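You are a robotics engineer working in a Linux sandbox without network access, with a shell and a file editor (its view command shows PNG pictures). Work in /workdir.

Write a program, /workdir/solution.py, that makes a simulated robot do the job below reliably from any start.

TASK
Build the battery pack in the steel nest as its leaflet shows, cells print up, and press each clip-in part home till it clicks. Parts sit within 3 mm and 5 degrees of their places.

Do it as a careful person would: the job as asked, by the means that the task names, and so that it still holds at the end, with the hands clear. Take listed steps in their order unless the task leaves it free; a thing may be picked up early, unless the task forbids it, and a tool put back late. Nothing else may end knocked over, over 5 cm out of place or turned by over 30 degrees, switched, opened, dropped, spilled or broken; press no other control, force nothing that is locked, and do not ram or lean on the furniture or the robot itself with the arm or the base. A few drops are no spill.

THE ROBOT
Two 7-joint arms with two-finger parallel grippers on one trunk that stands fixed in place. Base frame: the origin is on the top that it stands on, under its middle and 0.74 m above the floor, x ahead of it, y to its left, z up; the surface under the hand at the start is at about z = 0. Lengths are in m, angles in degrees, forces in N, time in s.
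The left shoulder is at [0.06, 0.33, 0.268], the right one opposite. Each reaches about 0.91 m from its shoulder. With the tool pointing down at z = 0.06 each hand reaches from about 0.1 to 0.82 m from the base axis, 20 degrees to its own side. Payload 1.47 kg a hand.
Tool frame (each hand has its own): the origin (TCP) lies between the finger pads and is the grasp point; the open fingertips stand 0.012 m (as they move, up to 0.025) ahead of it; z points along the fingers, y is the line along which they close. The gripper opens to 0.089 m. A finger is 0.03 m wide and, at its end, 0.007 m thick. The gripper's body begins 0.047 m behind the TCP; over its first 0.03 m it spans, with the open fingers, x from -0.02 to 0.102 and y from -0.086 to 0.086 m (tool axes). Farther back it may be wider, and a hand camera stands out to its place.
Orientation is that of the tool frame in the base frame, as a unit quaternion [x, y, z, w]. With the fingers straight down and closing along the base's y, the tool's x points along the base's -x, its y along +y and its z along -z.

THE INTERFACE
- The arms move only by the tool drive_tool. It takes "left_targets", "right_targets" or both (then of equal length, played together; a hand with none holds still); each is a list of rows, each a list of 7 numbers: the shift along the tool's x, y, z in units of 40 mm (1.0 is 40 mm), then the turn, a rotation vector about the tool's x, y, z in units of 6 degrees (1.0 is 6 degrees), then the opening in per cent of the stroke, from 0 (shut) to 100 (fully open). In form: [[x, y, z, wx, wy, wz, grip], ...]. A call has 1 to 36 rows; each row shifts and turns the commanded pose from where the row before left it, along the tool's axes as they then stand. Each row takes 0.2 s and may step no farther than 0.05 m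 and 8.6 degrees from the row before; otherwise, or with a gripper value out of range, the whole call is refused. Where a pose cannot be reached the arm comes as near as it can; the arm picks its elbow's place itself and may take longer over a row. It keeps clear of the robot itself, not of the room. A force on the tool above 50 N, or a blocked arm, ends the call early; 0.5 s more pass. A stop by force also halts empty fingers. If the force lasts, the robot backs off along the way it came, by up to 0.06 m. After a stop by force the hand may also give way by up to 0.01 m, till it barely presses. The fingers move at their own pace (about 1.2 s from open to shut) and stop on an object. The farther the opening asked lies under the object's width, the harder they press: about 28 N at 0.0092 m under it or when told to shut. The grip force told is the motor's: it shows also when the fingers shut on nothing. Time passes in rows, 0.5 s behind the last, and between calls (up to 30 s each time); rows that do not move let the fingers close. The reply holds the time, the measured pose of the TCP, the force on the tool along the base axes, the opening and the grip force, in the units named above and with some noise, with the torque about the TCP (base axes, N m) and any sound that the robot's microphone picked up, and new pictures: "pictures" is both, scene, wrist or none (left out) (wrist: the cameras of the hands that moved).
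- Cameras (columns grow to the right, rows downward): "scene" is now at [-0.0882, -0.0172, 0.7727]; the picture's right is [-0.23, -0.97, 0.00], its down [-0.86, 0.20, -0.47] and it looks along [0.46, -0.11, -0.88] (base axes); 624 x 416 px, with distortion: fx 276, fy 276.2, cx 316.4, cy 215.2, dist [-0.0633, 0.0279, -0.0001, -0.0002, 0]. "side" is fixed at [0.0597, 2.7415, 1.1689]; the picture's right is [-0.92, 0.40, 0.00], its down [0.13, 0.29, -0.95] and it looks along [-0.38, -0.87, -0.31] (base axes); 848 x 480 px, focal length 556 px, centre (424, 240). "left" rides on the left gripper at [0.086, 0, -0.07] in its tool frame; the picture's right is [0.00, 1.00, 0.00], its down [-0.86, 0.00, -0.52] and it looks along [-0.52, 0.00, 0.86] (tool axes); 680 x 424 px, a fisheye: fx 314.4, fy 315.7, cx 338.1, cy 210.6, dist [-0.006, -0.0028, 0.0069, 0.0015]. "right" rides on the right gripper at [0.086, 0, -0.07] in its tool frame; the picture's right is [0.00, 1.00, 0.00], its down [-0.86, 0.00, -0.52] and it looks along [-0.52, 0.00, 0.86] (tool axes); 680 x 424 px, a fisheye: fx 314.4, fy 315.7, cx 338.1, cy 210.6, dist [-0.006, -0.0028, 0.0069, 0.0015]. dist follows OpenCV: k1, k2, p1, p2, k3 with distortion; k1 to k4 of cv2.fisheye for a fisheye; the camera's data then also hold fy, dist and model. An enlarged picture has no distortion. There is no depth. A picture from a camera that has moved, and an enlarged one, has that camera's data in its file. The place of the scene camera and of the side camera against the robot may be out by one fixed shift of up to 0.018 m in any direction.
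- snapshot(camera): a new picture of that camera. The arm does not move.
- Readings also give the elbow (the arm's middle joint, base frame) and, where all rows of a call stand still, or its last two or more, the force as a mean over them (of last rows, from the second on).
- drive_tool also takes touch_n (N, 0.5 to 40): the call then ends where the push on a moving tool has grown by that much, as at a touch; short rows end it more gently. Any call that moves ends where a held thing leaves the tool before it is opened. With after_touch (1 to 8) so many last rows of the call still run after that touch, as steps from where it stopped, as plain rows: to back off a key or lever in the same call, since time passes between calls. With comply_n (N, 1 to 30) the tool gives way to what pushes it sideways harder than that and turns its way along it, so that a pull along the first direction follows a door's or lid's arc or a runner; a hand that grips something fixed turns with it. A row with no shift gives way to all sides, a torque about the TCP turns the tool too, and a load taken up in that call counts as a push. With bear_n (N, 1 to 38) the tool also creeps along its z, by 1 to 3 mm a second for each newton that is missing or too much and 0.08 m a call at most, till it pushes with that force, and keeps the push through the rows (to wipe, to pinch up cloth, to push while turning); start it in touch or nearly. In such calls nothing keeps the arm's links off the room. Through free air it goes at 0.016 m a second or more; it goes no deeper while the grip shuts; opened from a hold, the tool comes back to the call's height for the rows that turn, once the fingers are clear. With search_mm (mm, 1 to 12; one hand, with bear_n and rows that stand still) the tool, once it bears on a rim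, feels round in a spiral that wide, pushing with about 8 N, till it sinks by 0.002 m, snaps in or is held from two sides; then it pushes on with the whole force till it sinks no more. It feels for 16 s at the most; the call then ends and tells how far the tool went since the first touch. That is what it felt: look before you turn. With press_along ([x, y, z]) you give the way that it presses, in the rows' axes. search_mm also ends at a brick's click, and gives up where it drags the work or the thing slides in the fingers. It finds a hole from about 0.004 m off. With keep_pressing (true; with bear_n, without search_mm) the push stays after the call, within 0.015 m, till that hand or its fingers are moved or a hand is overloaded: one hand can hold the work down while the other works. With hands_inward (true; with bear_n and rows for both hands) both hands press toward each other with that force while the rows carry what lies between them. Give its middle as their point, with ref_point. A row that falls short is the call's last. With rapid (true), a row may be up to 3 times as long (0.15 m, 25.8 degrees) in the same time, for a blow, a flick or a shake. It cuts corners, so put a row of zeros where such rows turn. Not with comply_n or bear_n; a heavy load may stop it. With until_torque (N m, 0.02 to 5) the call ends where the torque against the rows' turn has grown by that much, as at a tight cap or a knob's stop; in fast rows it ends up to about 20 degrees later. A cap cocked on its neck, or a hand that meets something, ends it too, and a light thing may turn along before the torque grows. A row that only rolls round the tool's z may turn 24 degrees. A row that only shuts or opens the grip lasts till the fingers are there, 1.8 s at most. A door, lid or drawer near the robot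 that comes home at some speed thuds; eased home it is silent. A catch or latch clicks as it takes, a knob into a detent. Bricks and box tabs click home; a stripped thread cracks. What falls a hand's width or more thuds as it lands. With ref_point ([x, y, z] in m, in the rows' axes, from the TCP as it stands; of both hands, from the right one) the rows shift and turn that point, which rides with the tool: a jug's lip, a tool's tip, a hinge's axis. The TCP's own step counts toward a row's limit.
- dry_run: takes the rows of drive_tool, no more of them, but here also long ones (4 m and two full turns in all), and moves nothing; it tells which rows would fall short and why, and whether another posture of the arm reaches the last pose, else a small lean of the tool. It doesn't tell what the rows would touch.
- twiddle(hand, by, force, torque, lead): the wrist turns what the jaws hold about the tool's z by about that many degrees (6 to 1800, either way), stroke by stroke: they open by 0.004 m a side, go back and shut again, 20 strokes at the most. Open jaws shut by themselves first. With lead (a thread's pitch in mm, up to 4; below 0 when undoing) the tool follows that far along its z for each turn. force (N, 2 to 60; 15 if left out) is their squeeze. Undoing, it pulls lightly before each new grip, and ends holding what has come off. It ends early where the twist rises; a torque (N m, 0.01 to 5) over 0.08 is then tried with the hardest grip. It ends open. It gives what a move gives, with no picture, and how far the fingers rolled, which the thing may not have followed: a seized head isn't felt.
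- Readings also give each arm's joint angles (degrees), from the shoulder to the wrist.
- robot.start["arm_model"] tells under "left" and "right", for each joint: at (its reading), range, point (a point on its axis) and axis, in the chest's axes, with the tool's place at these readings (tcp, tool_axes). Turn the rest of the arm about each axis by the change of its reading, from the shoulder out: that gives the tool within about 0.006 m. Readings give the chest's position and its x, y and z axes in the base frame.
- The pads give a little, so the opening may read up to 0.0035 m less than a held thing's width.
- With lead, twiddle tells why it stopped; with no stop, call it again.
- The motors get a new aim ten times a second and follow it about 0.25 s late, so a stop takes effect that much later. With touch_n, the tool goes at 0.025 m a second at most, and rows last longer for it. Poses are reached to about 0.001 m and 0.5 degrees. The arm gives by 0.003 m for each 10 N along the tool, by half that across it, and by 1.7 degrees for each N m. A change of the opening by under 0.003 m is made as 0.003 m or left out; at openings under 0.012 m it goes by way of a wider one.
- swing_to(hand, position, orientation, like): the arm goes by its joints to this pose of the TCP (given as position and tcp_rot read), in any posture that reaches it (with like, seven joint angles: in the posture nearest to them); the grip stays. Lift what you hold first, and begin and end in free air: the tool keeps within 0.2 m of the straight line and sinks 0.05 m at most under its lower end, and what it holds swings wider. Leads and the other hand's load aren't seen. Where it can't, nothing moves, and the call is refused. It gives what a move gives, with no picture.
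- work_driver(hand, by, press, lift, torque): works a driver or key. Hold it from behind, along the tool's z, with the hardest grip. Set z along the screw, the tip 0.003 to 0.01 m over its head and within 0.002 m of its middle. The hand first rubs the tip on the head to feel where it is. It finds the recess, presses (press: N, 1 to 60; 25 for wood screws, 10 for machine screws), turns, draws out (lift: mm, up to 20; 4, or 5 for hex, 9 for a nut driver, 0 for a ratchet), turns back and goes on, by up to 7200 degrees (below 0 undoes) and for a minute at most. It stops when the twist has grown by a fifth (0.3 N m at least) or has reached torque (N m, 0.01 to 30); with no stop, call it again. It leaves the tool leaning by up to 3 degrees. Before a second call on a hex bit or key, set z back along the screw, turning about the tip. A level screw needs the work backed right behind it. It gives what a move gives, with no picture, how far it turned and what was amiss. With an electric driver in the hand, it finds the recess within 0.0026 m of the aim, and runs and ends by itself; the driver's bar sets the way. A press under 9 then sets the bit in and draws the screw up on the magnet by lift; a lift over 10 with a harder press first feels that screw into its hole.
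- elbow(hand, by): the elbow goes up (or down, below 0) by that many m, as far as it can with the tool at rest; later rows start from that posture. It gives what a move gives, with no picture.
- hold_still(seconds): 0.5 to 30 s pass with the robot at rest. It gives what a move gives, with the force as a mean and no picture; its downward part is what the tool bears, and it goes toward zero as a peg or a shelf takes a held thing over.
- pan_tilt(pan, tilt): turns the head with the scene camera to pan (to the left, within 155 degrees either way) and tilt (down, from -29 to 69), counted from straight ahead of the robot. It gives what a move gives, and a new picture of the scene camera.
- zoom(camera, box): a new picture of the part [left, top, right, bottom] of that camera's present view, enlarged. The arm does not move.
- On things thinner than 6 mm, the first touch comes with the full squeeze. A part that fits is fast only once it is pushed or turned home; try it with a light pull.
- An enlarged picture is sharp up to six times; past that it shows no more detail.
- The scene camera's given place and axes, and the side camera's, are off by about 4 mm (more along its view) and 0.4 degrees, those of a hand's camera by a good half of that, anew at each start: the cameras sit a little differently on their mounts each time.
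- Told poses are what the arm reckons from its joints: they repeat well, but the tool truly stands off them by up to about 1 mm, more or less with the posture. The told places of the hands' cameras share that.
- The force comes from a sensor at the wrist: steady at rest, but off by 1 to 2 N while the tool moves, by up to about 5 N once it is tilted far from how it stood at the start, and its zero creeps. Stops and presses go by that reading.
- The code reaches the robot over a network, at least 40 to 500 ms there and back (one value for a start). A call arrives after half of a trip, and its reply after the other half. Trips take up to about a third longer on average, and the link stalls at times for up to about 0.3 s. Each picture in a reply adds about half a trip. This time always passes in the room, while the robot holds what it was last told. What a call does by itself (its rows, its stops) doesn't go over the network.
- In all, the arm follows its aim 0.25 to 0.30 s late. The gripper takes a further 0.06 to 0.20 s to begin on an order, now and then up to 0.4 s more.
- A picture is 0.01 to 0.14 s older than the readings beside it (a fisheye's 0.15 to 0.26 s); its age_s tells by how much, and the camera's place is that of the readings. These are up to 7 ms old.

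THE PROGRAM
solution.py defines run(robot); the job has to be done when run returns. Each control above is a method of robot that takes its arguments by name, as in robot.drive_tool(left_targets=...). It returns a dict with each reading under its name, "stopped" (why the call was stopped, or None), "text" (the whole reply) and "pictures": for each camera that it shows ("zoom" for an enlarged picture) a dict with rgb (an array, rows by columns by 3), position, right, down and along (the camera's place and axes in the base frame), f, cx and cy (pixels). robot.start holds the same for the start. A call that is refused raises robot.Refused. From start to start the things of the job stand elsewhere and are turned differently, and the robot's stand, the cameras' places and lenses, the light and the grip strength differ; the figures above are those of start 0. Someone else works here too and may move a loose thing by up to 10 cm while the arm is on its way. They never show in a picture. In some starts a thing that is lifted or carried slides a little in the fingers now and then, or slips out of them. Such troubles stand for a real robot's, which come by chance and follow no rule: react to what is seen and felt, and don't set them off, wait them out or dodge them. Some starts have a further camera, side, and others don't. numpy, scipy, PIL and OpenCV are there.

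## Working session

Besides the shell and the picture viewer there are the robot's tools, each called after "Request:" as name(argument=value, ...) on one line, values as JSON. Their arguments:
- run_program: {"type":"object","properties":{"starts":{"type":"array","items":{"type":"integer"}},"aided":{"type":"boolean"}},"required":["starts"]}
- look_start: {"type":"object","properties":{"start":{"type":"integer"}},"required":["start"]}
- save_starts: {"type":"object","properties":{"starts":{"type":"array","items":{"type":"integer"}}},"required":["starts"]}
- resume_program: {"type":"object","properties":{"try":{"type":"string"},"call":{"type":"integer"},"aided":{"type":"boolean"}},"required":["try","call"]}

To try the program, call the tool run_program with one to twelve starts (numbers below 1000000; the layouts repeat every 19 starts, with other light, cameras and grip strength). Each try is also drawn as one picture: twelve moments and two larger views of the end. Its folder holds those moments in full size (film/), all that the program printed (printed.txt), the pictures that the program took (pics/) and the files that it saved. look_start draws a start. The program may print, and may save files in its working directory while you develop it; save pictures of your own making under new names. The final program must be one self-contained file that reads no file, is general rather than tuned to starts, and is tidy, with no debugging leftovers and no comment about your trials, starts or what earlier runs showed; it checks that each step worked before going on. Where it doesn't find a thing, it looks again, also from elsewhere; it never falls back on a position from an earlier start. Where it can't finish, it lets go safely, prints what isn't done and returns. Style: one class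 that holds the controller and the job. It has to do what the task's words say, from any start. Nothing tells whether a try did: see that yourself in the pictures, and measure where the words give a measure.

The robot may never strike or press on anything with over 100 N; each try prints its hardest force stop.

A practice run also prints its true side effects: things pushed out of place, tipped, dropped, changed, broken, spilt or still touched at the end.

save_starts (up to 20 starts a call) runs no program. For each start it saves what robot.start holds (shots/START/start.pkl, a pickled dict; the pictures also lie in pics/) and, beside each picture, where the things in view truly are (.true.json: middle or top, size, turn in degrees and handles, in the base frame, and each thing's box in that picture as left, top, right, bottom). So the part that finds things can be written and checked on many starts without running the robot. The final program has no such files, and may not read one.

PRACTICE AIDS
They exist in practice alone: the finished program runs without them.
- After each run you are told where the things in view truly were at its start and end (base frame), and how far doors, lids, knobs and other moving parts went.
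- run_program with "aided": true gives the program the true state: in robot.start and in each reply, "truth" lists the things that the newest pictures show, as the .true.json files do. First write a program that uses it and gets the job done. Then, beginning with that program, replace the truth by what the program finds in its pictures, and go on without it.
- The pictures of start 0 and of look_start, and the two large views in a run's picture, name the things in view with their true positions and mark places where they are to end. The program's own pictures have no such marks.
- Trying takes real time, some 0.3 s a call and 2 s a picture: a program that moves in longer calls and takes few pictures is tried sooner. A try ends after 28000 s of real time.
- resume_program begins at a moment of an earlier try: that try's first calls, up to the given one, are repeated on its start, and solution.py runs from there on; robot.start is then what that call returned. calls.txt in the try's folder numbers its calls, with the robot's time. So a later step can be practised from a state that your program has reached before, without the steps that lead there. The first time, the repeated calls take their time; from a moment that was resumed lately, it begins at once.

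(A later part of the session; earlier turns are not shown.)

```bash
cd /workdir/dev; cat src/00_geometry.py src/15_grips.py src/20_pictures.py src/30_class.py
```

```text
"""Builds the battery pack in its steel nest, as the leaflet shows.

Every part is found and measured with the hand cameras, by matching its drawing against the edges
and colours in the pictures. A planner picks a grip that is clear both where the part lies and
where it goes; a part that lies wrong is first stood up on the kit board. Each part is looked at
again in the hand and in its seat, and the clip-in parts are pressed home with the shut fingertips.

Lengths are in mm, angles in degrees, forces in N. A pose is a 4 x 4 matrix.
"""
import functools
import itertools
from types import SimpleNamespace as Record

import cv2
import numpy as np
from numpy.lib.stride_tricks import sliding_window_view
from numpy.linalg import inv, norm
from scipy.spatial.transform import Rotation

# ---------------------------------------------------------------------------------- geometry

X, Y, Z = np.eye(3)
HANDS = ("right", "left")


def pose(at=(0, 0, 0), turn=(0, 0, 0)):
    """A pose from a place and either a rotation vector or a rotation matrix."""
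    result = np.eye(4)
    result[:3, 3] = at
    result[:3, :3] = turn if np.ndim(turn) == 2 else Rotation.from_rotvec(turn, degrees=True).as_matrix()
    return result


def carry(poses, points):
    """The points as one pose, or each of a stack of poses, carries them."""
    return points @ np.swapaxes(poses[..., :3, :3], -1, -2) + poses[..., None, :3, 3]


def shifted(poses, by):
    result = poses.copy()
    result[..., :3, 3] += by
    return result


def turn_between(a, b):
    """The rotation vector from pose a to pose b, in a's axes."""
    return Rotation.from_matrix(a[:3, :3].T @ b[:3, :3]).as_rotvec(degrees=True)


def turn_onto(goal, direction):
    """The rotation vector that turns the direction onto the goal by the shortest way."""
    return Rotation.align_vectors([goal], [direction])[0].as_rotvec(degrees=True)


def blend(a, b, share):
    return shifted(a, share * (b[:3, 3] - a[:3, 3])) @ pose(turn=share * turn_between(a, b))


def unit(vectors):
    return vectors / (norm(vectors, axis=-1, keepdims=True) + 1e-12)


def angle_between(a, b):
    return np.degrees(np.arccos(np.clip(np.sum(unit(a) * unit(b), axis=-1), -1, 1)))


def spaced(low, high, step):
    """Evenly spaced values from low to high, both included, at most step apart."""
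    return np.linspace(low, high, int(np.ceil(abs(high - low) / step - 1e-9)) + 1)


def lattice(*axes):
    return np.array(list(itertools.product(*axes)), float)


POINTING_DOWN = pose(turn=180 * Y)
ROLLS = (np.eye(4), pose(turn=180 * Z))


# ------------------------------------------------------------------------------------- grips

WIDEST_GRIP = 65
SIDE_ROOM = 3.5  # between each open finger and the part
LEAST_ROOM = 0.4  # under the fingertips
RECOIL = 1.0  # how far the hand backs off after a touch
PROBES = 1.2 * np.array([0 * X, X, -X, Y, -Y])  # where a part feels for its socket
EXTRA_MOVE = 2.5  # what the planner counts for setting a part down on the way
HARDEST_PUSH = 47.0
GIVE = np.array([0.15, 0.15, 0.3])  # how far the arm gives for each newton

# How far above its seat a part may stand in its socket before it is pressed.
SLACK = {"chassis": 2.0, "cell": 2.0, "spacer pad": 2.0, "protection board": 2.8, "tab bridge": 2.2,
         "terminal block": 2.4, "fuse": 6.3, "cover": 5.0, "terminal cap": 5.0}

# The fuse doesn't stand by itself on its socket, so it is gripped hard and pushed some way in.
SETTING_FORCE = {"fuse": 20}

# How far under a part's width the fingers are told to close.
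SQUEEZE = {kind: {"spacer pad": 7, "fuse": 10}.get(kind, 5) for kind in SLACK}


@functools.cache
def sweep_points(width, opening):
    """Points on the fingers' ends as they move between the width and the opening."""
    tip = finger_reach(np.clip(18, width, opening))
    inner, outer = width / 2 + 0.4, opening / 2 + 7.1
    across = spaced(inner, outer, 3.6)
    points = np.vstack([lattice(spaced(-15.5, 15.5, 3.5), across, [tip]),
                        lattice([-15.5, 15.5], across, tip - spaced(3.5, 39, 3.6)),
                        lattice([-7.6, 0, 7.6], [outer + 3.5, outer + 7], tip - spaced(10.3, 39, 7))])
    return np.vstack([points, points * [1, -1, 1]])


def grips_across(shape, handle, axis):
    """The ways to pinch a handle, given by its corners, along one of the shape's axes."""
    width = np.ptp(handle[:, axis])
    ends = [handle[np.abs(handle[:, axis] - end) < 0.3] for end in (handle[:, axis].min(), handle[:, axis].max())]
    low, high = np.max([end.min(0) for end in ends], axis=0), np.min([end.max(0) for end in ends], axis=0)
    area = np.delete(high - low, axis).prod()
    if width > WIDEST_GRIP or area < 8:
        return
    counts = np.int32(np.clip(2 * (high - low), 1, 30))
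    face = low + lattice(*[(np.arange(n) + 0.5) / n for n in counts]) * (high - low)
    for pitch in range(0, 360, 5):
        turn = pose(turn=np.roll(np.eye(3), axis - 1, axis=0)) @ pose(turn=pitch * Y)
        flat, rim, whole = (carry(inv(turn), points - shape.middle)
                            for points in (face, lattice(*zip(low, high)), shape.corners))
        ways = lattice(spaced(-24, 24, 2), rim[:, 2].min() + np.r_[1.5:5:0.5, 5:10, 10:26:2])
        bite = np.minimum(PAD_HALF_WIDTH - np.abs(flat[:, 0] - ways[:, :1]), ways[:, 1:] - flat[:, 2])
        contact = np.clip(bite / 2.5, 0, 1) * area / len(face)
        held = contact.sum(1) + 1e-9
        lever = norm((contact @ face / held[:, None] - shape.middle)[:, :2], axis=1)
        cost = np.log(120 / np.minimum(held, 120)) + lever / 10 + (ways[:, 0] / 30) ** 2 + 0.2 * (pitch % 90 > 0)
        for k in np.flatnonzero((held > 2.5) & (ways[:, 1] - whole[:, 2].min() < 55)):
            tool = pose(shape.middle) @ turn @ pose((ways[k, 0], 0, ways[k, 1] - finger_reach(width)))
            yield tool, width, cost[k], 360 * axis + pitch


def grip_table(rows, rough):
    tools, widths, costs, families = (np.array([row[k] for row in rows]) for k in range(4))
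    return Record(tools=tools.reshape(-1, 4, 4), widths=widths, costs=costs, families=families, rough=rough)


@functools.lru_cache(maxsize=1)
def grips_on(kind):
    """The ways to take a part between the pads: the tool's poses in its frame, the widths and how poor each hold is.

    Grips of one family differ only in where they take the part, not in the tool's direction. The
    protection board can also be taken by its white socket, with the fingertips just above its chips.
    """
    shape = SHAPES[kind]
    rows = [row for axis in range(3) for row in grips_across(shape, shape.corners, axis)]
    if kind == "protection board":
        handle = np.concatenate([body.corners for body in shape.solids if body.colour == "white"])
        rows += [(tool, width, cost, family + 1080) for tool, width, cost, family in grips_across(shape, handle, 1)
                 if carry(tool, sweep_points(width, width))[:, 2].min() > handle[:, 2].min() + 1.6]
    return grip_table(rows, rough=False)


def pinches_on(shape, where):
    """Rough grips on a part however it lies: the fingers close level, from any side, on what is between them."""
    rows, points = [], np.vstack([shape.edges.points, shape.faces.points])
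    level = where[:2, np.argmin(np.abs(where[2, :3]))]
    facing = pose(carry(where, shape.middle[None])[0], np.degrees(np.arctan2(level[1], level[0])) * Z)
    for family, (yaw, pitch) in enumerate(lattice(range(0, 180, 15), range(-40, 41, 20))):
        turn = inv(where) @ facing @ pose(turn=yaw * Z) @ POINTING_DOWN @ pose(turn=pitch * Y)
        local = carry(inv(turn), points)
        width, skew = np.ceil(np.ptp(local[:, 1])), np.degrees(np.arccos(min(1, np.abs(turn[:3, 1]).max())))
        if width > WIDEST_GRIP:
            continue
        between = (local[:, 1].min() + local[:, 1].max()) / 2
        for x, depth in lattice(spaced(-21, 21, 3), local[:, 2].min() + np.r_[2:6:0.5, 6:16, 16:26:2]):
            held = local[(np.abs(local[:, 0] - x) < PAD_HALF_WIDTH - 1) & (local[:, 2] < depth - 1)]
            if len(held) > 5 and np.ptp(held[:, 1]) > 0.7 * width:
                area = np.ptp(held[:, 0]) * np.ptp(held[:, 2]) + 1
                cost = np.log(120 / min(area, 120)) + abs(held[:, 0].mean()) / 10 + (x / 30) ** 2 + (skew / 25) ** 2
                rows.append((turn @ pose((x, between, depth - finger_reach(width))), width, cost, family))
    return grip_table(rows, rough=True)


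def way_out(tool):
    """The steepest direction in which the fingers can leave a part without touching it."""
    return unit(Z - tool[2, 1] * tool[:3, 1])


def batches(widths):
    """Each of the finite widths with the indices of the grips that have it, a few hundred at a time."""
    for width in set(widths[np.isfinite(widths)]):
        use = np.flatnonzero(widths == width)
        for first in range(0, len(use), 500):
            yield width, use[first:first + 500]


def turns_to_go(where):
    """How many quarter turns a part that lies like this is from upright."""
    return np.round(angle_between(where[..., :3, 2], Z) / 90)


# ---------------------------------------------------------------------------------- pictures

# How far a fit may move a pose or a camera: three shifts and three turns.
FREE = (20, 20, 20, 20, 20, 20)
LEVEL = (20, 20, 2, 0.03, 0.03, 20)
FIXED = (0.001,) * 6
CAMERA_PLAY = (0.3, 0.3, 0.3, 0.25, 0.25, 0.15)
MOUNT_PLAY = (2.5, 2.5, 3, 0.3, 0.3, 0.3)

# The spots, in the kit board's frame, at which a camera looks to take in the board and the table round it.
SURVEY_TILES = np.array([[-240, -120, 0], [-240, 140, 0], [0, 140, 0], [240, 140, 0], [240, -120, 0], [0, -120, 0]])

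# Each colour as it looks beside the kit board: its ranges of hue, of saturation and of brightness.
USUAL_WHITE = np.array([0.78, 0.75, 0.71], np.float32)
ANY_HUE = (-200, 200)
TINTS = {
    "black": (ANY_HUE, (-1, 0.10), (0, 0.72)), "grey": (ANY_HUE, (-1, 0.10), (0.45, 0.88)),
    "steel": (ANY_HUE, (-1, 0.09), (0.65, 2)), "white": (ANY_HUE, (-1, 0.08), (0.70, 2)),
    "beige": (ANY_HUE, (-1, 0.06), (0.75, 1.2)), "blue": ((-152, -136), (0.28, 1), (0.55, 2)),
    "green": ((132, 160), (0.12, 1), (0.45, 1.1)), "pink": ((-34, -12), (0.10, 0.2), (0.70, 2)),
    "red": ((-9, 6), (0.24, 1), (0.45, 2)), "orange": ((19, 31), (0.25, 1), (0.55, 2)),
    "copper": ((18, 55), (0.10, 1), (0.35, 2)), "amber": ((35, 46), (0.20, 1), (0.60, 2)),
    "gold": ((40, 54), (0.18, 1), (0.45, 2)), "yellow": ((45, 55), (0.25, 1), (0.55, 2)),
}


def likeness(tones, colour):
    """How well each tone, given relative to the kit board's, passes for the colour: 0 to 1."""
    red, green, blue = np.moveaxis(tones, -1, 0)
    chroma, brightness = red - (green + blue) / 2 + 0.866j * (green - blue), tones.max(-1)
    values, result = (np.angle(chroma, deg=True), np.abs(chroma) / brightness, brightness), 1
    for value, (low, high), ramp in zip(values, TINTS[colour], (8, 0.05, 0.12)):
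        result = result * np.clip(1 + np.minimum(value - low, high - value) / ramp, 0, 1)
    return result.astype(np.float32)


def camera_pose(picture):
    axes = np.transpose([picture["right"], picture["down"], picture["along"]])
    return pose(1000 * np.array(picture["position"]), Rotation.from_matrix(axes).as_matrix())


def pixels(view, seen):
    """Where points, given in the camera's frame, lie in an enlarged picture."""
    return seen[..., :2] / np.maximum(seen[..., 2:], 1) * view.f + view.centre


def tones_at(view, at, blur):
    """The blurred picture's colours at a grid of places, scaled so that steps in dark and bright parts count alike."""
    level = max(0, round(2 * np.log2(blur / 0.8)))
    shrink = 2 ** max(0, (level - 1) // 2)
    if level not in view.cache:
        image = cv2.GaussianBlur(np.sqrt(view.rgb.astype(np.float32) / 255 + 0.002), (0, 0), 0.8 * 2 ** (level / 2))
        view.cache[level] = np.uint16(60000 * image[::shrink, ::shrink])
    at = np.float32(at / shrink)
    tones = cv2.remap(view.cache[level], at[..., 0], at[..., 1], cv2.INTER_LINEAR, borderMode=cv2.BORDER_REPLICATE)
    return tones / np.float32(60000)


def in_picture(view, at):
    return np.all((at > 4) & (at < np.array(view.rgb.shape[1::-1]) - 5), axis=-1)


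def edges_across(view, at, normals, step):
    """Looks for steps in colour along each normal: their offsets, in steps, and their strengths."""
    offsets = np.arange(-8, 9)
    line = at[:, None] + step * offsets[:, None] * normals[:, None]
    sideways = 2 * step * normals[:, None, ::-1] * [1, -1]
    profile = sum(tones_at(view, line + k * sideways, 0.6 * step) for k in (-1, 0, 1)) / 3
    slope = norm(profile[:, 2:] - profile[:, :-2], axis=2)
    before, here, after = slope[:, :-2], slope[:, 1:-1], slope[:, 2:]
    fine = np.clip(0.5 * (before - after) / np.minimum(before - 2 * here + after, -1e-9), -0.5, 0.5)
    return offsets[2:-2] + fine, ((here >= before) & (here > after)) * here ** 2 / (here ** 2 + 0.02 ** 2)


def edge_maps(image):
    """For eight directions of the normal: how much of an edge each pixel is."""
    dx, dy = (cv2.Sobel(image, cv2.CV_32F, *order) / 8 for order in ((1, 0), (0, 1)))
    xx, xy, yy = (np.sum(a * b, axis=2) for a, b in ((dx, dx), (dx, dy), (dy, dy)))
    energy = xx + yy + 1e-9
    angles = np.arange(8) * np.pi / 8
    shares = [(xx * np.cos(a) ** 2 + xy * np.sin(2 * a) + yy * np.sin(a) ** 2) / energy for a in angles]
    maps = [energy / (energy + 0.025 ** 2) * share ** 4 for share in shares]
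    return [cv2.GaussianBlur(m.astype(np.float32), (0, 0), 0.6) for m in maps]


def outline_seen(edges, eye):
    """Where the edges appear from the eye, allowing for their bevels; which face it; which are silhouette."""
    sight = unit(eye - edges.points)
    first, second = np.sum(sight * edges.first, axis=1), np.sum(sight * edges.second, axis=1)
    outward, grazing = unit(edges.first + edges.second), unit(np.cross(edges.along, sight))
    grazing *= np.sign(np.sum(grazing * outward, axis=1))[:, None]
    silhouette = first * second < 0
    bulge = np.where(silhouette[:, None], grazing, outward)
    points = edges.points + edges.bevel * (bulge - edges.first - edges.second)
    return points, np.maximum(first, second) > 0.03, silhouette


def sketch_of(shape):
    """A few edge points of the shape, followed by a few face points, and from which sides each of them shows."""
    if not hasattr(shape, "sketch"):
        edges = np.linspace(0, len(shape.edges.points) - 1, 150).astype(int)
        faces = np.linspace(0, len(shape.faces.points) - 1, 70).astype(int)
        points = np.vstack([shape.edges.points[edges], shape.faces.points[faces]])
        sights = unit(lattice(*[(-1, -0.35, 0.35, 1)] * 3))
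        sides = shape.edges.first, shape.edges.second
        colours, colour_index = np.unique(shape.faces.colours[faces], return_inverse=True)
        shape.sketch = Record(
            points=points, ahead=shape.edges.points[edges] + shape.edges.along[edges], middle=shape.middle,
            sights=sights, normals=[np.vstack([side[edges], shape.faces.normals[faces]]) for side in sides],
            shown=np.array([~hidden(shape.planes, points, shape.middle + 400 * sight) for sight in sights]),
            areas=shape.faces.areas[faces], colours=colours, colour_index=colour_index)
    return shape.sketch


def cast_sketch(sketch, poses, eye, height):
    """Casts the sketch, in each of the poses, from the eye on to a level plane.

    Gives for each point the map that it is to be looked up in (eight edge directions, then the
    colours), its place and its weight.
    """
    rays, count = [carry(poses, points) - eye for points in (sketch.points, sketch.ahead)], len(sketch.ahead)
    cast, ahead = (eye[:2] + ray[..., :2] * ((height - eye[2]) / ray[..., 2:]) for ray in rays)
    along = ahead - cast[:, :count]
    directions = np.round(np.arctan2(along[..., 0], -along[..., 1]) * 8 / np.pi).astype(int) % 8
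    sight = unit(carry(inv(poses), eye[None])[:, 0] - sketch.middle)
    first, second = (sight @ normals.T for normals in sketch.normals)
    weights = sketch.shown[np.argmax(sight @ sketch.sights.T, axis=1)] * (np.maximum(first, second) > 0.1)
    edges = weights[:, :count] * np.where(first * second < 0, 1, 0.4)[:, :count] * np.minimum(np.hypot(*along.T).T, 1)
    faces = weights[:, count:] * np.maximum(first[:, count:], 0) * sketch.areas
    weights = [share * group / (group.sum(1, keepdims=True) + 1e-6) for group, share in ((edges, 0.7), (faces, 0.3))]
    return np.c_[directions, np.tile(8 + sketch.colour_index, (len(poses), 1))], cast, np.hstack(weights)
class PackBuilder:
    """Drives the robot, keeps track of what lies where, and does the job."""

    def __init__(self, robot):
        self.robot = robot
        self.reading = robot.start
        self.chest = pose(1000 * np.array(robot.start["chest position"]), np.transpose(robot.start["chest axes"]))
        self.aim = {hand: self.tool(hand) for hand in HANDS}
        self.agreed = dict.fromkeys(HANDS, 1)
        self.opening = dict.fromkeys(HANDS, FULL_OPENING)
        self.mount = {hand: inv(self.aim[hand]) @ camera_pose(robot.start["pictures"][hand]) for hand in HANDS}
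        self.calibrated = set()
        self.whites = {hand: [] for hand in HANDS}
        self.working = None
        self.load = None
        self.board = None
        self.nest = None
        self.clicks = 0
        self.parts = [Record(kind=kind, seat=pose(place), clips=clips, home=False, pose=None, last_seen=None,
                             mistaken=[], failed=[]) for kind, place, clips in STEPS]
```

```bash
cd /workdir/dev; cat src/40_arm.py src/50_camera.py
```

```text
    # ------------------------------------------------------------------------------- the arms

    def call(self, control, **arguments):
        """Calls one of the robot's controls, keeps its readings and counts the clicks that were heard."""
        self.reading = getattr(self.robot, control)(**arguments)
        heard = self.reading["text"].partition("heard:")[2].partition("\n")[0]
        self.clicks += heard.count("snap") + heard.count("click")

    def tool(self, hand):
        """The pose of the tool as the arm last told it."""
        return pose(1000 * np.array(self.reading[hand + "_position"]),
                    Rotation.from_quat(self.reading[hand + "_tcp_rot"]).as_matrix())

    def joints(self, hand):
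        return np.array(self.reading[hand + "_joint angles"])

    def gap(self, hand):
        return 1000 * self.reading[hand + "_opening"]

    def force(self, hand):
        return np.array(self.reading[hand + "_wrist_force"])

    def column(self, hand):
        """Where the arm's column stands on the table."""
        return carry(self.chest, 1000 * np.array(self.robot.start["arm_model"][hand]["point"][:1]))[0] * [1, 1, 0]

    def forward(self, hand, joints):
        """For each row of joint angles: the tool's pose and the places and axes of the joints."""
        model = self.robot.start["arm_model"][hand]
        frames = np.tile(self.chest, (len(joints), 1, 1))
        places, axes = [], []
        turns = (joints - model["at"]).T
        for point, axis, turn in zip(1000 * np.array(model["point"]), unit(np.array(model["axis"])), turns):
            places.append(carry(frames, point[None])[:, 0])
            axes.append(frames[:, :3, :3] @ axis)
            step = np.tile(np.eye(4), (len(joints), 1, 1))
            step[:, :3, :3] = Rotation.from_rotvec(np.outer(turn, axis), degrees=True).as_matrix()
            step[:, :3, 3] = point - step[:, :3, :3] @ point
            frames = frames @ step
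        tool = pose(1000 * np.array(model["tcp"]), Rotation.from_matrix(np.transpose(model["tool_axes"])).as_matrix())
        return frames @ tool, np.stack(places, 1), np.stack(axes, 1)

    def solve(self, hand, goals, joints):
        """Joint angles that reach the goals, found from the given ones, and how awkward each posture is."""
        low, high = np.transpose(self.robot.start["arm_model"][hand]["range"])
        joints = joints.copy()
        for sweep in range(32):
            tools, places, axes = self.forward(hand, joints)
            twist = Rotation.from_matrix(goals[:, :3, :3] @ np.swapaxes(tools[:, :3, :3], 1, 2)).as_rotvec()
            error = np.hstack([(goals - tools)[:, :3, 3] / 300, twist])
            slopes = np.dstack([np.cross(axes, tools[:, None, :3, 3] - places) / 300, axes])
            free = np.clip(np.minimum(joints - low, high - joints) / 25, 0.05, 1) ** 2
            free[:, 6] = 1
            wish = -np.radians(joints) * [0, 0, 0.15, 0, 0.05, 0, 0] * free * (sweep < 24)
            weighted = slopes * free[:, :, None]
            rest = error - np.einsum("nj,njk->nk", wish, slopes)
            pull = np.linalg.solve(np.swapaxes(slopes, 1, 2) @ weighted + 1e-3 * np.eye(6), rest[..., None])
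            step = wish + (weighted @ pull)[..., 0]
            joints += np.degrees(step / np.maximum(1, np.abs(step).max(1, keepdims=True) / 0.5))
            joints[:, 6] = (joints[:, 6] + 180) % 360 - 180
            joints[:, :6] = np.clip(joints[:, :6], low[:6] + 1, high[:6] - 1)
        room = np.minimum(joints - low, high - joints)
        forearm = np.linspace(places[:, 3, :2], places[:, 4, :2], 8)
        cost = (np.sum(np.maximum(0, 1 - room / 18) ** 2, axis=1) * 2 + np.sum((joints[:, [2, 4]] / 130) ** 2, axis=1)
                + np.maximum(0, 1 - joints[:, 3] / 55) * 4 + np.maximum(0, 1 - (places[:, 4, 2] - 60) / 60) * 4)
        clear = np.all([norm(forearm - (x, y), axis=2).min(0) > radius + 70 for x, y, radius, _ in HEAD_POSTS], axis=0)
        return joints, np.where((norm(error, axis=1) < 0.004) & (room[:, [3, 6]].min(1) > 3) & clear, cost, np.inf)

    def postures(self, hand, goals):
        """The most natural posture for each goal and its awkwardness, infinite where there is none."""
        model = self.robot.start["arm_model"][hand]
        side = np.sign(model["axis"][0][2])
        outward = goals[:, :3, 3] - 200 * goals[:, :3, 2] - self.column(hand)
        bearing = side * np.degrees(np.arctan2(outward[:, 1], outward[:, 0]))
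        best, cost = np.zeros((len(goals), 7)), np.full(len(goals), np.inf)
        for seed in POSTURE_SEEDS:
            todo = np.flatnonzero(cost > 1.0)
            if len(todo):
                joints, trial = self.solve(hand, goals[todo], seed + np.outer(bearing[todo], np.eye(7)[0]))
                better = trial < cost[todo]
                best[todo[better]], cost[todo[better]] = joints[better], trial[better]
        return best, cost

    def rows(self, hand, waypoints, step, turn):
        """The rows that take the commanded pose through the waypoints."""
        rows, last = [], self.aim[hand]
        for goal in waypoints:
            shift, twist = goal[:3, 3] - last[:3, 3], turn_between(last, goal)
            count = int(max(1, np.ceil(norm(shift) / step), np.ceil(norm(twist) / turn)))
            for k in range(count):
                along = blend(last, goal, k / count)[:3, :3].T @ shift
                rows.append([*map(float, along / count / 40), *map(float, twist / count / 6),
                             float(np.clip(100 * self.opening[hand] / FULL_OPENING, 0, 100))])
            last = goal
        return rows

    def rehearse(self, hand, waypoints):
        """What the robot says to these waypoints, without moving."""
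        try:
            return self.robot.dry_run(**{hand + "_targets": self.rows(hand, waypoints, 1000, 170)})["text"]
        except self.robot.Refused:
            return "would fall short"

    def drive(self, hand, waypoints, step=40.0, turn=8.0, **options):
        """Moves the tool through the waypoints. False if a touch or anything else ended the move early.

        Rows count from the commanded pose, which the arm doesn't tell, so it is tracked here and
        averaged against the readings.
        """
        rows = self.rows(hand, waypoints, step, turn)
        for first in range(0, len(rows), 36):
            self.call("drive_tool", **{hand + "_targets": rows[first:first + 36]}, **options)
            if self.reading["stopped"]:
                break
        told, goal = self.tool(hand), waypoints[-1]
        astray = norm((told - goal)[:3, 3]) > 2 or norm(turn_between(told, goal)) > 1
        far = norm((goal - self.aim[hand])[:3, 3]) > 100
        self.agreed[hand] = 1 if self.reading["stopped"] or astray or far else min(self.agreed[hand] + 1, 4)
        self.aim[hand] = blend(goal, told, 1 / self.agreed[hand])
        return not self.reading["stopped"] and norm((told - goal)[:3, 3]) < 5 and norm(turn_between(told, goal)) < 3

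    def set_opening(self, hand, opening):
        if opening != self.opening[hand]:
            self.opening[hand] = opening
            self.call("drive_tool", **{hand + "_targets": self.rows(hand, [self.aim[hand]], 40, 8)})

    def leeway(self, hand, points):
        """How far each set of points stays from the robot's own columns, its other arm and its head's pole."""
        arms = [np.add(OWN_POSTS if other == hand else OTHER_ARM_POSTS, [*self.column(other), 0]) for other in HANDS]
        gaps = [np.hypot(norm(points[..., :2] - (x, y), axis=-1), np.maximum(0, points[..., 2] - top)) - radius
                for x, y, radius, top in np.vstack([HEAD_POSTS, *arms])]
        return np.min(gaps, axis=(0, -1))

    def route(self, hand, goal, joints):
        """Waypoints that take the hand and its load to the goal: round the robot itself and over all on the table."""
        start, column = self.aim[hand], self.column(hand)
        swing = joints - self.joints(hand)
        count = int(np.clip(max(norm((goal - start)[:3, 3]) / 36, np.abs(swing).max() / 7.5), 2, 26))
        path, places, _ = self.forward(hand, np.linspace(self.joints(hand), joints, count + 1))
        wrists = places[:, 5] - path[:, :3, 3]
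        path[0], path[-1] = start, goal
        line = np.linspace(start[:3, 3], goal[:3, 3], count + 1) - column
        radii = norm(line[:, :2], axis=1)
        bearings = np.linspace(*np.arctan2(line[[0, -1], 1], line[[0, -1], 0]), count + 1)
        outward = np.c_[np.cos(bearings), np.sin(bearings), 0 * bearings]
        path[:, :2, 3] = (column + outward * np.maximum(radii, min(280, radii[0], radii[-1]))[:, None])[:, :2]
        path[:, 2, 3] = line[:, 2]
        points = np.vstack([hand_points(self.opening[hand])] + [body.corners for body in self.load_solids()])
        away = unit(X + outward * (outward[:, 1:2] * column[1] > 0))
        for _ in range(20):
            folded = norm((path[:, :3, 3] + wrists - column)[:, :2], axis=1) < 175
            cramped = folded | (self.leeway(hand, carry(path, points)) < 35)
            path[cramped, :3, 3] += 12 * away[cramped]
        path = np.array([start, *path, goal])
        legs = np.array([[blend(a, b, share) for share in np.linspace(0, 1, 5)] for a, b in zip(path, path[1:])])
        points = carry(legs, points)
        floor = np.maximum(self.relief(20, outskirts=True)(points) + 15, 55)
        needed = np.max(legs[..., 2, 3] + np.max(floor - points[..., 2], axis=-1), axis=1)
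        heights = np.max([path[:, 2, 3], np.r_[needed, 0], np.r_[0, needed]], axis=0)
        path[:, 2, 3] = np.minimum(np.maximum.accumulate(heights), np.maximum.accumulate(heights[::-1])[::-1])
        path = [*path, goal]
        return [way for way, last in zip(path, [start, *path]) if way is goal or not np.allclose(way, last, atol=0.01)]

    def follow(self, hand, goal, joints, then=()):
        """Takes the direct route to the goal, if the arm can do that and go on through the further poses."""
        path, pace = self.route(hand, goal, joints), (25, 6) if self.load else (40, 8)
        return "fall short" not in self.rehearse(hand, [*path, *then]) and self.drive(hand, path, *pace)

    def open_space(self, hand, tool, joints):
        """A pose out in the open, with its posture, that is easily reached from this pose and posture."""
        spot = [np.clip(tool[0, 3], 340, 400), tool[1, 3], 240]
        downward = turn_onto(-Z, tool[:3, 2])
        tools = np.array([pose(spot, share * downward) @ pose(turn=tool[:3, :3]) for share in (0, 0.5, 1)])
        postures, cost = self.solve(hand, tools, np.tile(joints, (len(tools), 1)))
        best = np.argmin(cost + np.abs(postures - joints).max(1) / 100)
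        return tools[best], postures[best]

    def swing(self, hand, goal, joints):
        """Lifts the hand well off the table and lets the arm find its own way into the posture. False if it can't."""
        self.drive(hand, [shifted(self.aim[hand], max(0, 200 - self.aim[hand][2, 3]) * Z)], 25)
        if self.tool(hand)[2, 3] < 150:
            return False
        try:
            self.call("swing_to", hand=hand, position=(goal[:3, 3] / 1000).tolist(), like=joints.tolist(),
                      orientation=Rotation.from_matrix(goal[:3, :3]).as_quat().tolist())
        except self.robot.Refused:
            return False
        self.aim[hand], self.agreed[hand] = self.tool(hand), 1
        return not self.reading["stopped"]

    def travel(self, hand, goal, joints, then=()):
        """Brings the tool to the goal, so that it can go on through the further poses. False if it can't.

        If the arm can't take the direct route, it goes by way of the open space before the robot,
        and swings round there if need be.
        """
        if self.follow(hand, goal, joints, then):
            return True
        if "no clear posture" in self.rehearse(hand, [goal, *then]):
            return False
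        in_the_open = self.follow(hand, *self.open_space(hand, self.aim[hand], self.joints(hand)))
        if in_the_open and self.follow(hand, goal, joints, then):
            return True
        return self.swing(hand, *self.open_space(hand, goal, joints)) and self.follow(hand, goal, joints, then)

    def park(self, hand):
        """Moves the hand out to its own side, clear of the work. False if it can't get there."""
        column = self.column(hand)
        spot = column + [105, 385 * np.sign(column[1]), 330]
        goals = np.array([pose(spot, yaw * Z) @ POINTING_DOWN for yaw in range(0, 360, 30)])
        joints, cost = self.postures(hand, goals)
        order = np.argsort(cost + np.abs(joints - self.joints(hand)).max(1) / 100)
        return any(self.travel(hand, goals[k], joints[k]) for k in order[:3])

    def hands(self):
        """Both hands, the working one first."""
        return sorted(HANDS, key=lambda hand: hand != self.working)

    def take_over(self, hand):
        """Makes this the working hand: the other one leaves the table first. False if that one can't."""
        if hand != self.working and self.park(next(other for other in HANDS if other != hand)):
            self.working = hand
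            self.calibrate(hand)
        return hand == self.working

    # ------------------------------------------------------------------- what is on the table

    def scenery(self, without=None):
        """The solids of everything whose place is known, in the base frame."""
        if self.board is None:
            return []
        solids = placed(BOARD_SOLIDS, self.board) + placed(DRAWINGS["nest"], self.nest)
        for part in self.parts:
            if part.pose is not None and part is not without and not (self.load and part is self.load.part):
                solids += placed(DRAWINGS[part.kind], part.pose)
        return solids

    def relief(self, margin, without=None, outskirts=False, columns=False):
        """A function that gives the height of what stands under points, with everything widened by the margin."""
        solids = self.scenery(without)
        if outskirts:
            solids += placed(OUTSKIRTS, self.board) if self.board is not None else UNEXPLORED
        if columns:
            solids += HEAD_POLE + [body for hand in HANDS for body in placed(ARM_COLUMN, pose(self.column(hand)))]
        corners = np.concatenate([np.array([[300.0, 0, 0]])] + [body.corners for body in solids])[:, :2]
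        corner = np.maximum(corners.min(0) - margin - 9, [-300, -1100])
        far = np.minimum(corners.max(0) + margin + 9, 900)
        cell, table = max(0.4, margin / 5), 0 if self.board is None else self.board[2, 3] - KIT_BOARD_THICKNESS
        heights = np.full(np.int32((far - corner) / cell)[::-1], table, np.float32)
        for body in sorted(solids, key=lambda s: s.corners[:, 2].max()):
            outline = cv2.convexHull(np.int32(16 * (body.corners[:, :2] - corner) / cell))
            top = float(body.corners[:, 2].max())
            cv2.fillConvexPoly(heights, outline, top, shift=4)
            if margin > 0:
                cv2.polylines(heights, [outline], True, top, max(1, round(2 * margin / cell)), shift=4)

        def under(points):
            at = np.clip(((points[..., :2] - corner) / cell + 0.5).astype(int), 0, np.array(heights.shape[::-1]) - 1)
            return heights[at[..., 1], at[..., 0]]
        return under

    # ------------------------------------------------------------------------ taking pictures

    def photo(self, hand, target, radius):
        """An enlarged picture of what lies within the radius of the target, from where the hand is."""
        self.call("hold_still", seconds=0.5)
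        lens = self.robot.start["pictures"][hand]
        seen = carry(inv(self.tool(hand) @ self.mount[hand]), target[None])[0]
        height, width = lens["rgb"].shape[:2]
        half = lens["f"] * max(np.arctan(radius / norm(seen)), np.radians(9))
        middle = [lens["cx"], lens["cy"]] + lens["f"] * np.radians(angle_between(seen, Z)) * unit(seen[:2])
        middle = np.clip(middle, 20, [width - 20, height - 20])
        box = np.clip([middle - half, middle + half], 0, [width, height])
        picture = self.robot.zoom(camera=hand, box=box.ravel().tolist())["pictures"]["zoom"]
        tool = self.tool(hand)
        return Record(hand=hand, tool=tool, camera=tool @ self.mount[hand], rgb=picture["rgb"], cache={},
                      f=picture["f"], centre=np.array([picture["cx"], picture["cy"]]) - 0.5,
                      screens=finger_solids(self.gap(hand)) + HAND_BODY[:1])

    def calibrate(self, hand):
        """Works out from a picture of the open fingers how the camera really sits on the hand, once for each hand."""
        if hand in self.calibrated:
            return
        self.set_opening(hand, FULL_OPENING)
        view = self.photo(hand, self.tool(hand)[:3, 3], 70)
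        view.screens = view.screens[len(OPEN_FINGERS.solids):]
        match = self.fit(OPEN_FINGERS, view.tool, [view], [], 5, FIXED, MOUNT_PLAY)
        if match.edges > 0.68:
            self.mount[hand] = inv(view.tool) @ match.views[0].camera
            self.calibrated.add(hand)

    def balance(self, view):
        """Takes the kit board's colour in the picture as this camera's white."""
        board = SHAPES["kit board"]
        points = board.faces.points[board.faces.normals[:, 2] > 0]
        screens = self.screens(view, placed(DRAWINGS["nest"], self.nest))
        points = points[self.in_sight(board, self.board, view, screens, points)]
        if len(points) > 25:
            at = pixels(view, carry(inv(view.camera) @ self.board, points))
            self.whites[view.hand].append(np.median(tones_at(view, at[None], 1.5)[0], axis=0))

    def white(self, hand):
        return np.median(self.whites[hand] or [USUAL_WHITE], axis=0)

    def vantages(self, hand, target, radius, distance, slant, unlike, facing):
        """The most suitable tool poses from which the hand can look at the target, with their postures and costs."""
        raised = np.clip(np.degrees(np.arctan(radius / distance)) - 7, 0, 17)
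        sights = [(0, 0)] + list(itertools.product(range(0, 360, 30), (18, 34, 50)))
        looking = POINTING_DOWN @ pose(turn=-raised * X)
        cameras = np.array([pose(target, bearing * Z) @ pose(turn=off * Y) @ pose(distance * Z, roll * Z) @ looking
                            for bearing, off in sights for roll in range(0, 360, 45)])
        tools, sights = cameras @ inv(self.mount[hand]), cameras[:, :3, 3] - target
        points = carry(tools, hand_points(FULL_OPENING))
        room, leeway = (points[..., 2] - self.relief(15)(points)).min(1), self.leeway(hand, points)
        outside = (points[..., 2] - self.relief(10, outskirts=True)(points)).min(1) < 0
        sight_lines = target + np.linspace(0.2, 0.9, 20)[:, None] * sights[:, None]
        blind = (sight_lines[..., 2] < self.relief(5, columns=True)(sight_lines)).any(1)
        lean = angle_between(tools[:, :3, 2], -Z)
        dislike = ((angle_between(sights, Z) - slant) / 16) ** 2 + (lean / 70) ** 2
        dislike += 6 * blind + 6 * outside + 8 * np.exp(-leeway / 25)
        for view in unlike:
            dislike += 6 * np.maximum(0, 1 - angle_between(sights, view.camera[:3, 3] - target) / 60)
        if facing is not None:
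            dislike += 12 * np.maximum(0, 0.6 - unit(sights) @ facing)
        usable = np.flatnonzero((room > 30) & (leeway > 25) & (lean < 70))
        joints, cost = self.postures(hand, tools[usable])
        cost += dislike[usable] + np.abs(joints - self.joints(hand)).max(1) / 120 + 6 * self.hands().index(hand)
        return [Record(hand=hand, tool=tools[usable[k]], joints=joints[k], cost=cost[k])
                for k in np.argsort(cost)[:8] if np.isfinite(cost[k])]

    def look_at(self, target, radius, distance, slant=0, unlike=(), facing=None):
        """Takes a picture of the target from the place that suits best. None if neither arm finds such a place.

        It is best seen at this slant, from other sides than in the unlike pictures and, with
        facing, from that side.
        """
        places = [place for hand in HANDS
                  for place in self.vantages(hand, target, radius, distance, slant, unlike, facing)]
        for place in sorted(places, key=lambda place: place.cost):
            if self.take_over(place.hand):
                self.set_opening(place.hand, FULL_OPENING)
                if self.travel(place.hand, place.tool, place.joints):
                    self.calibrate(place.hand)
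                    view = self.photo(place.hand, target, radius)
                    if self.board is not None and distance > 250:
                        self.balance(view)
                    return view
        return None
```

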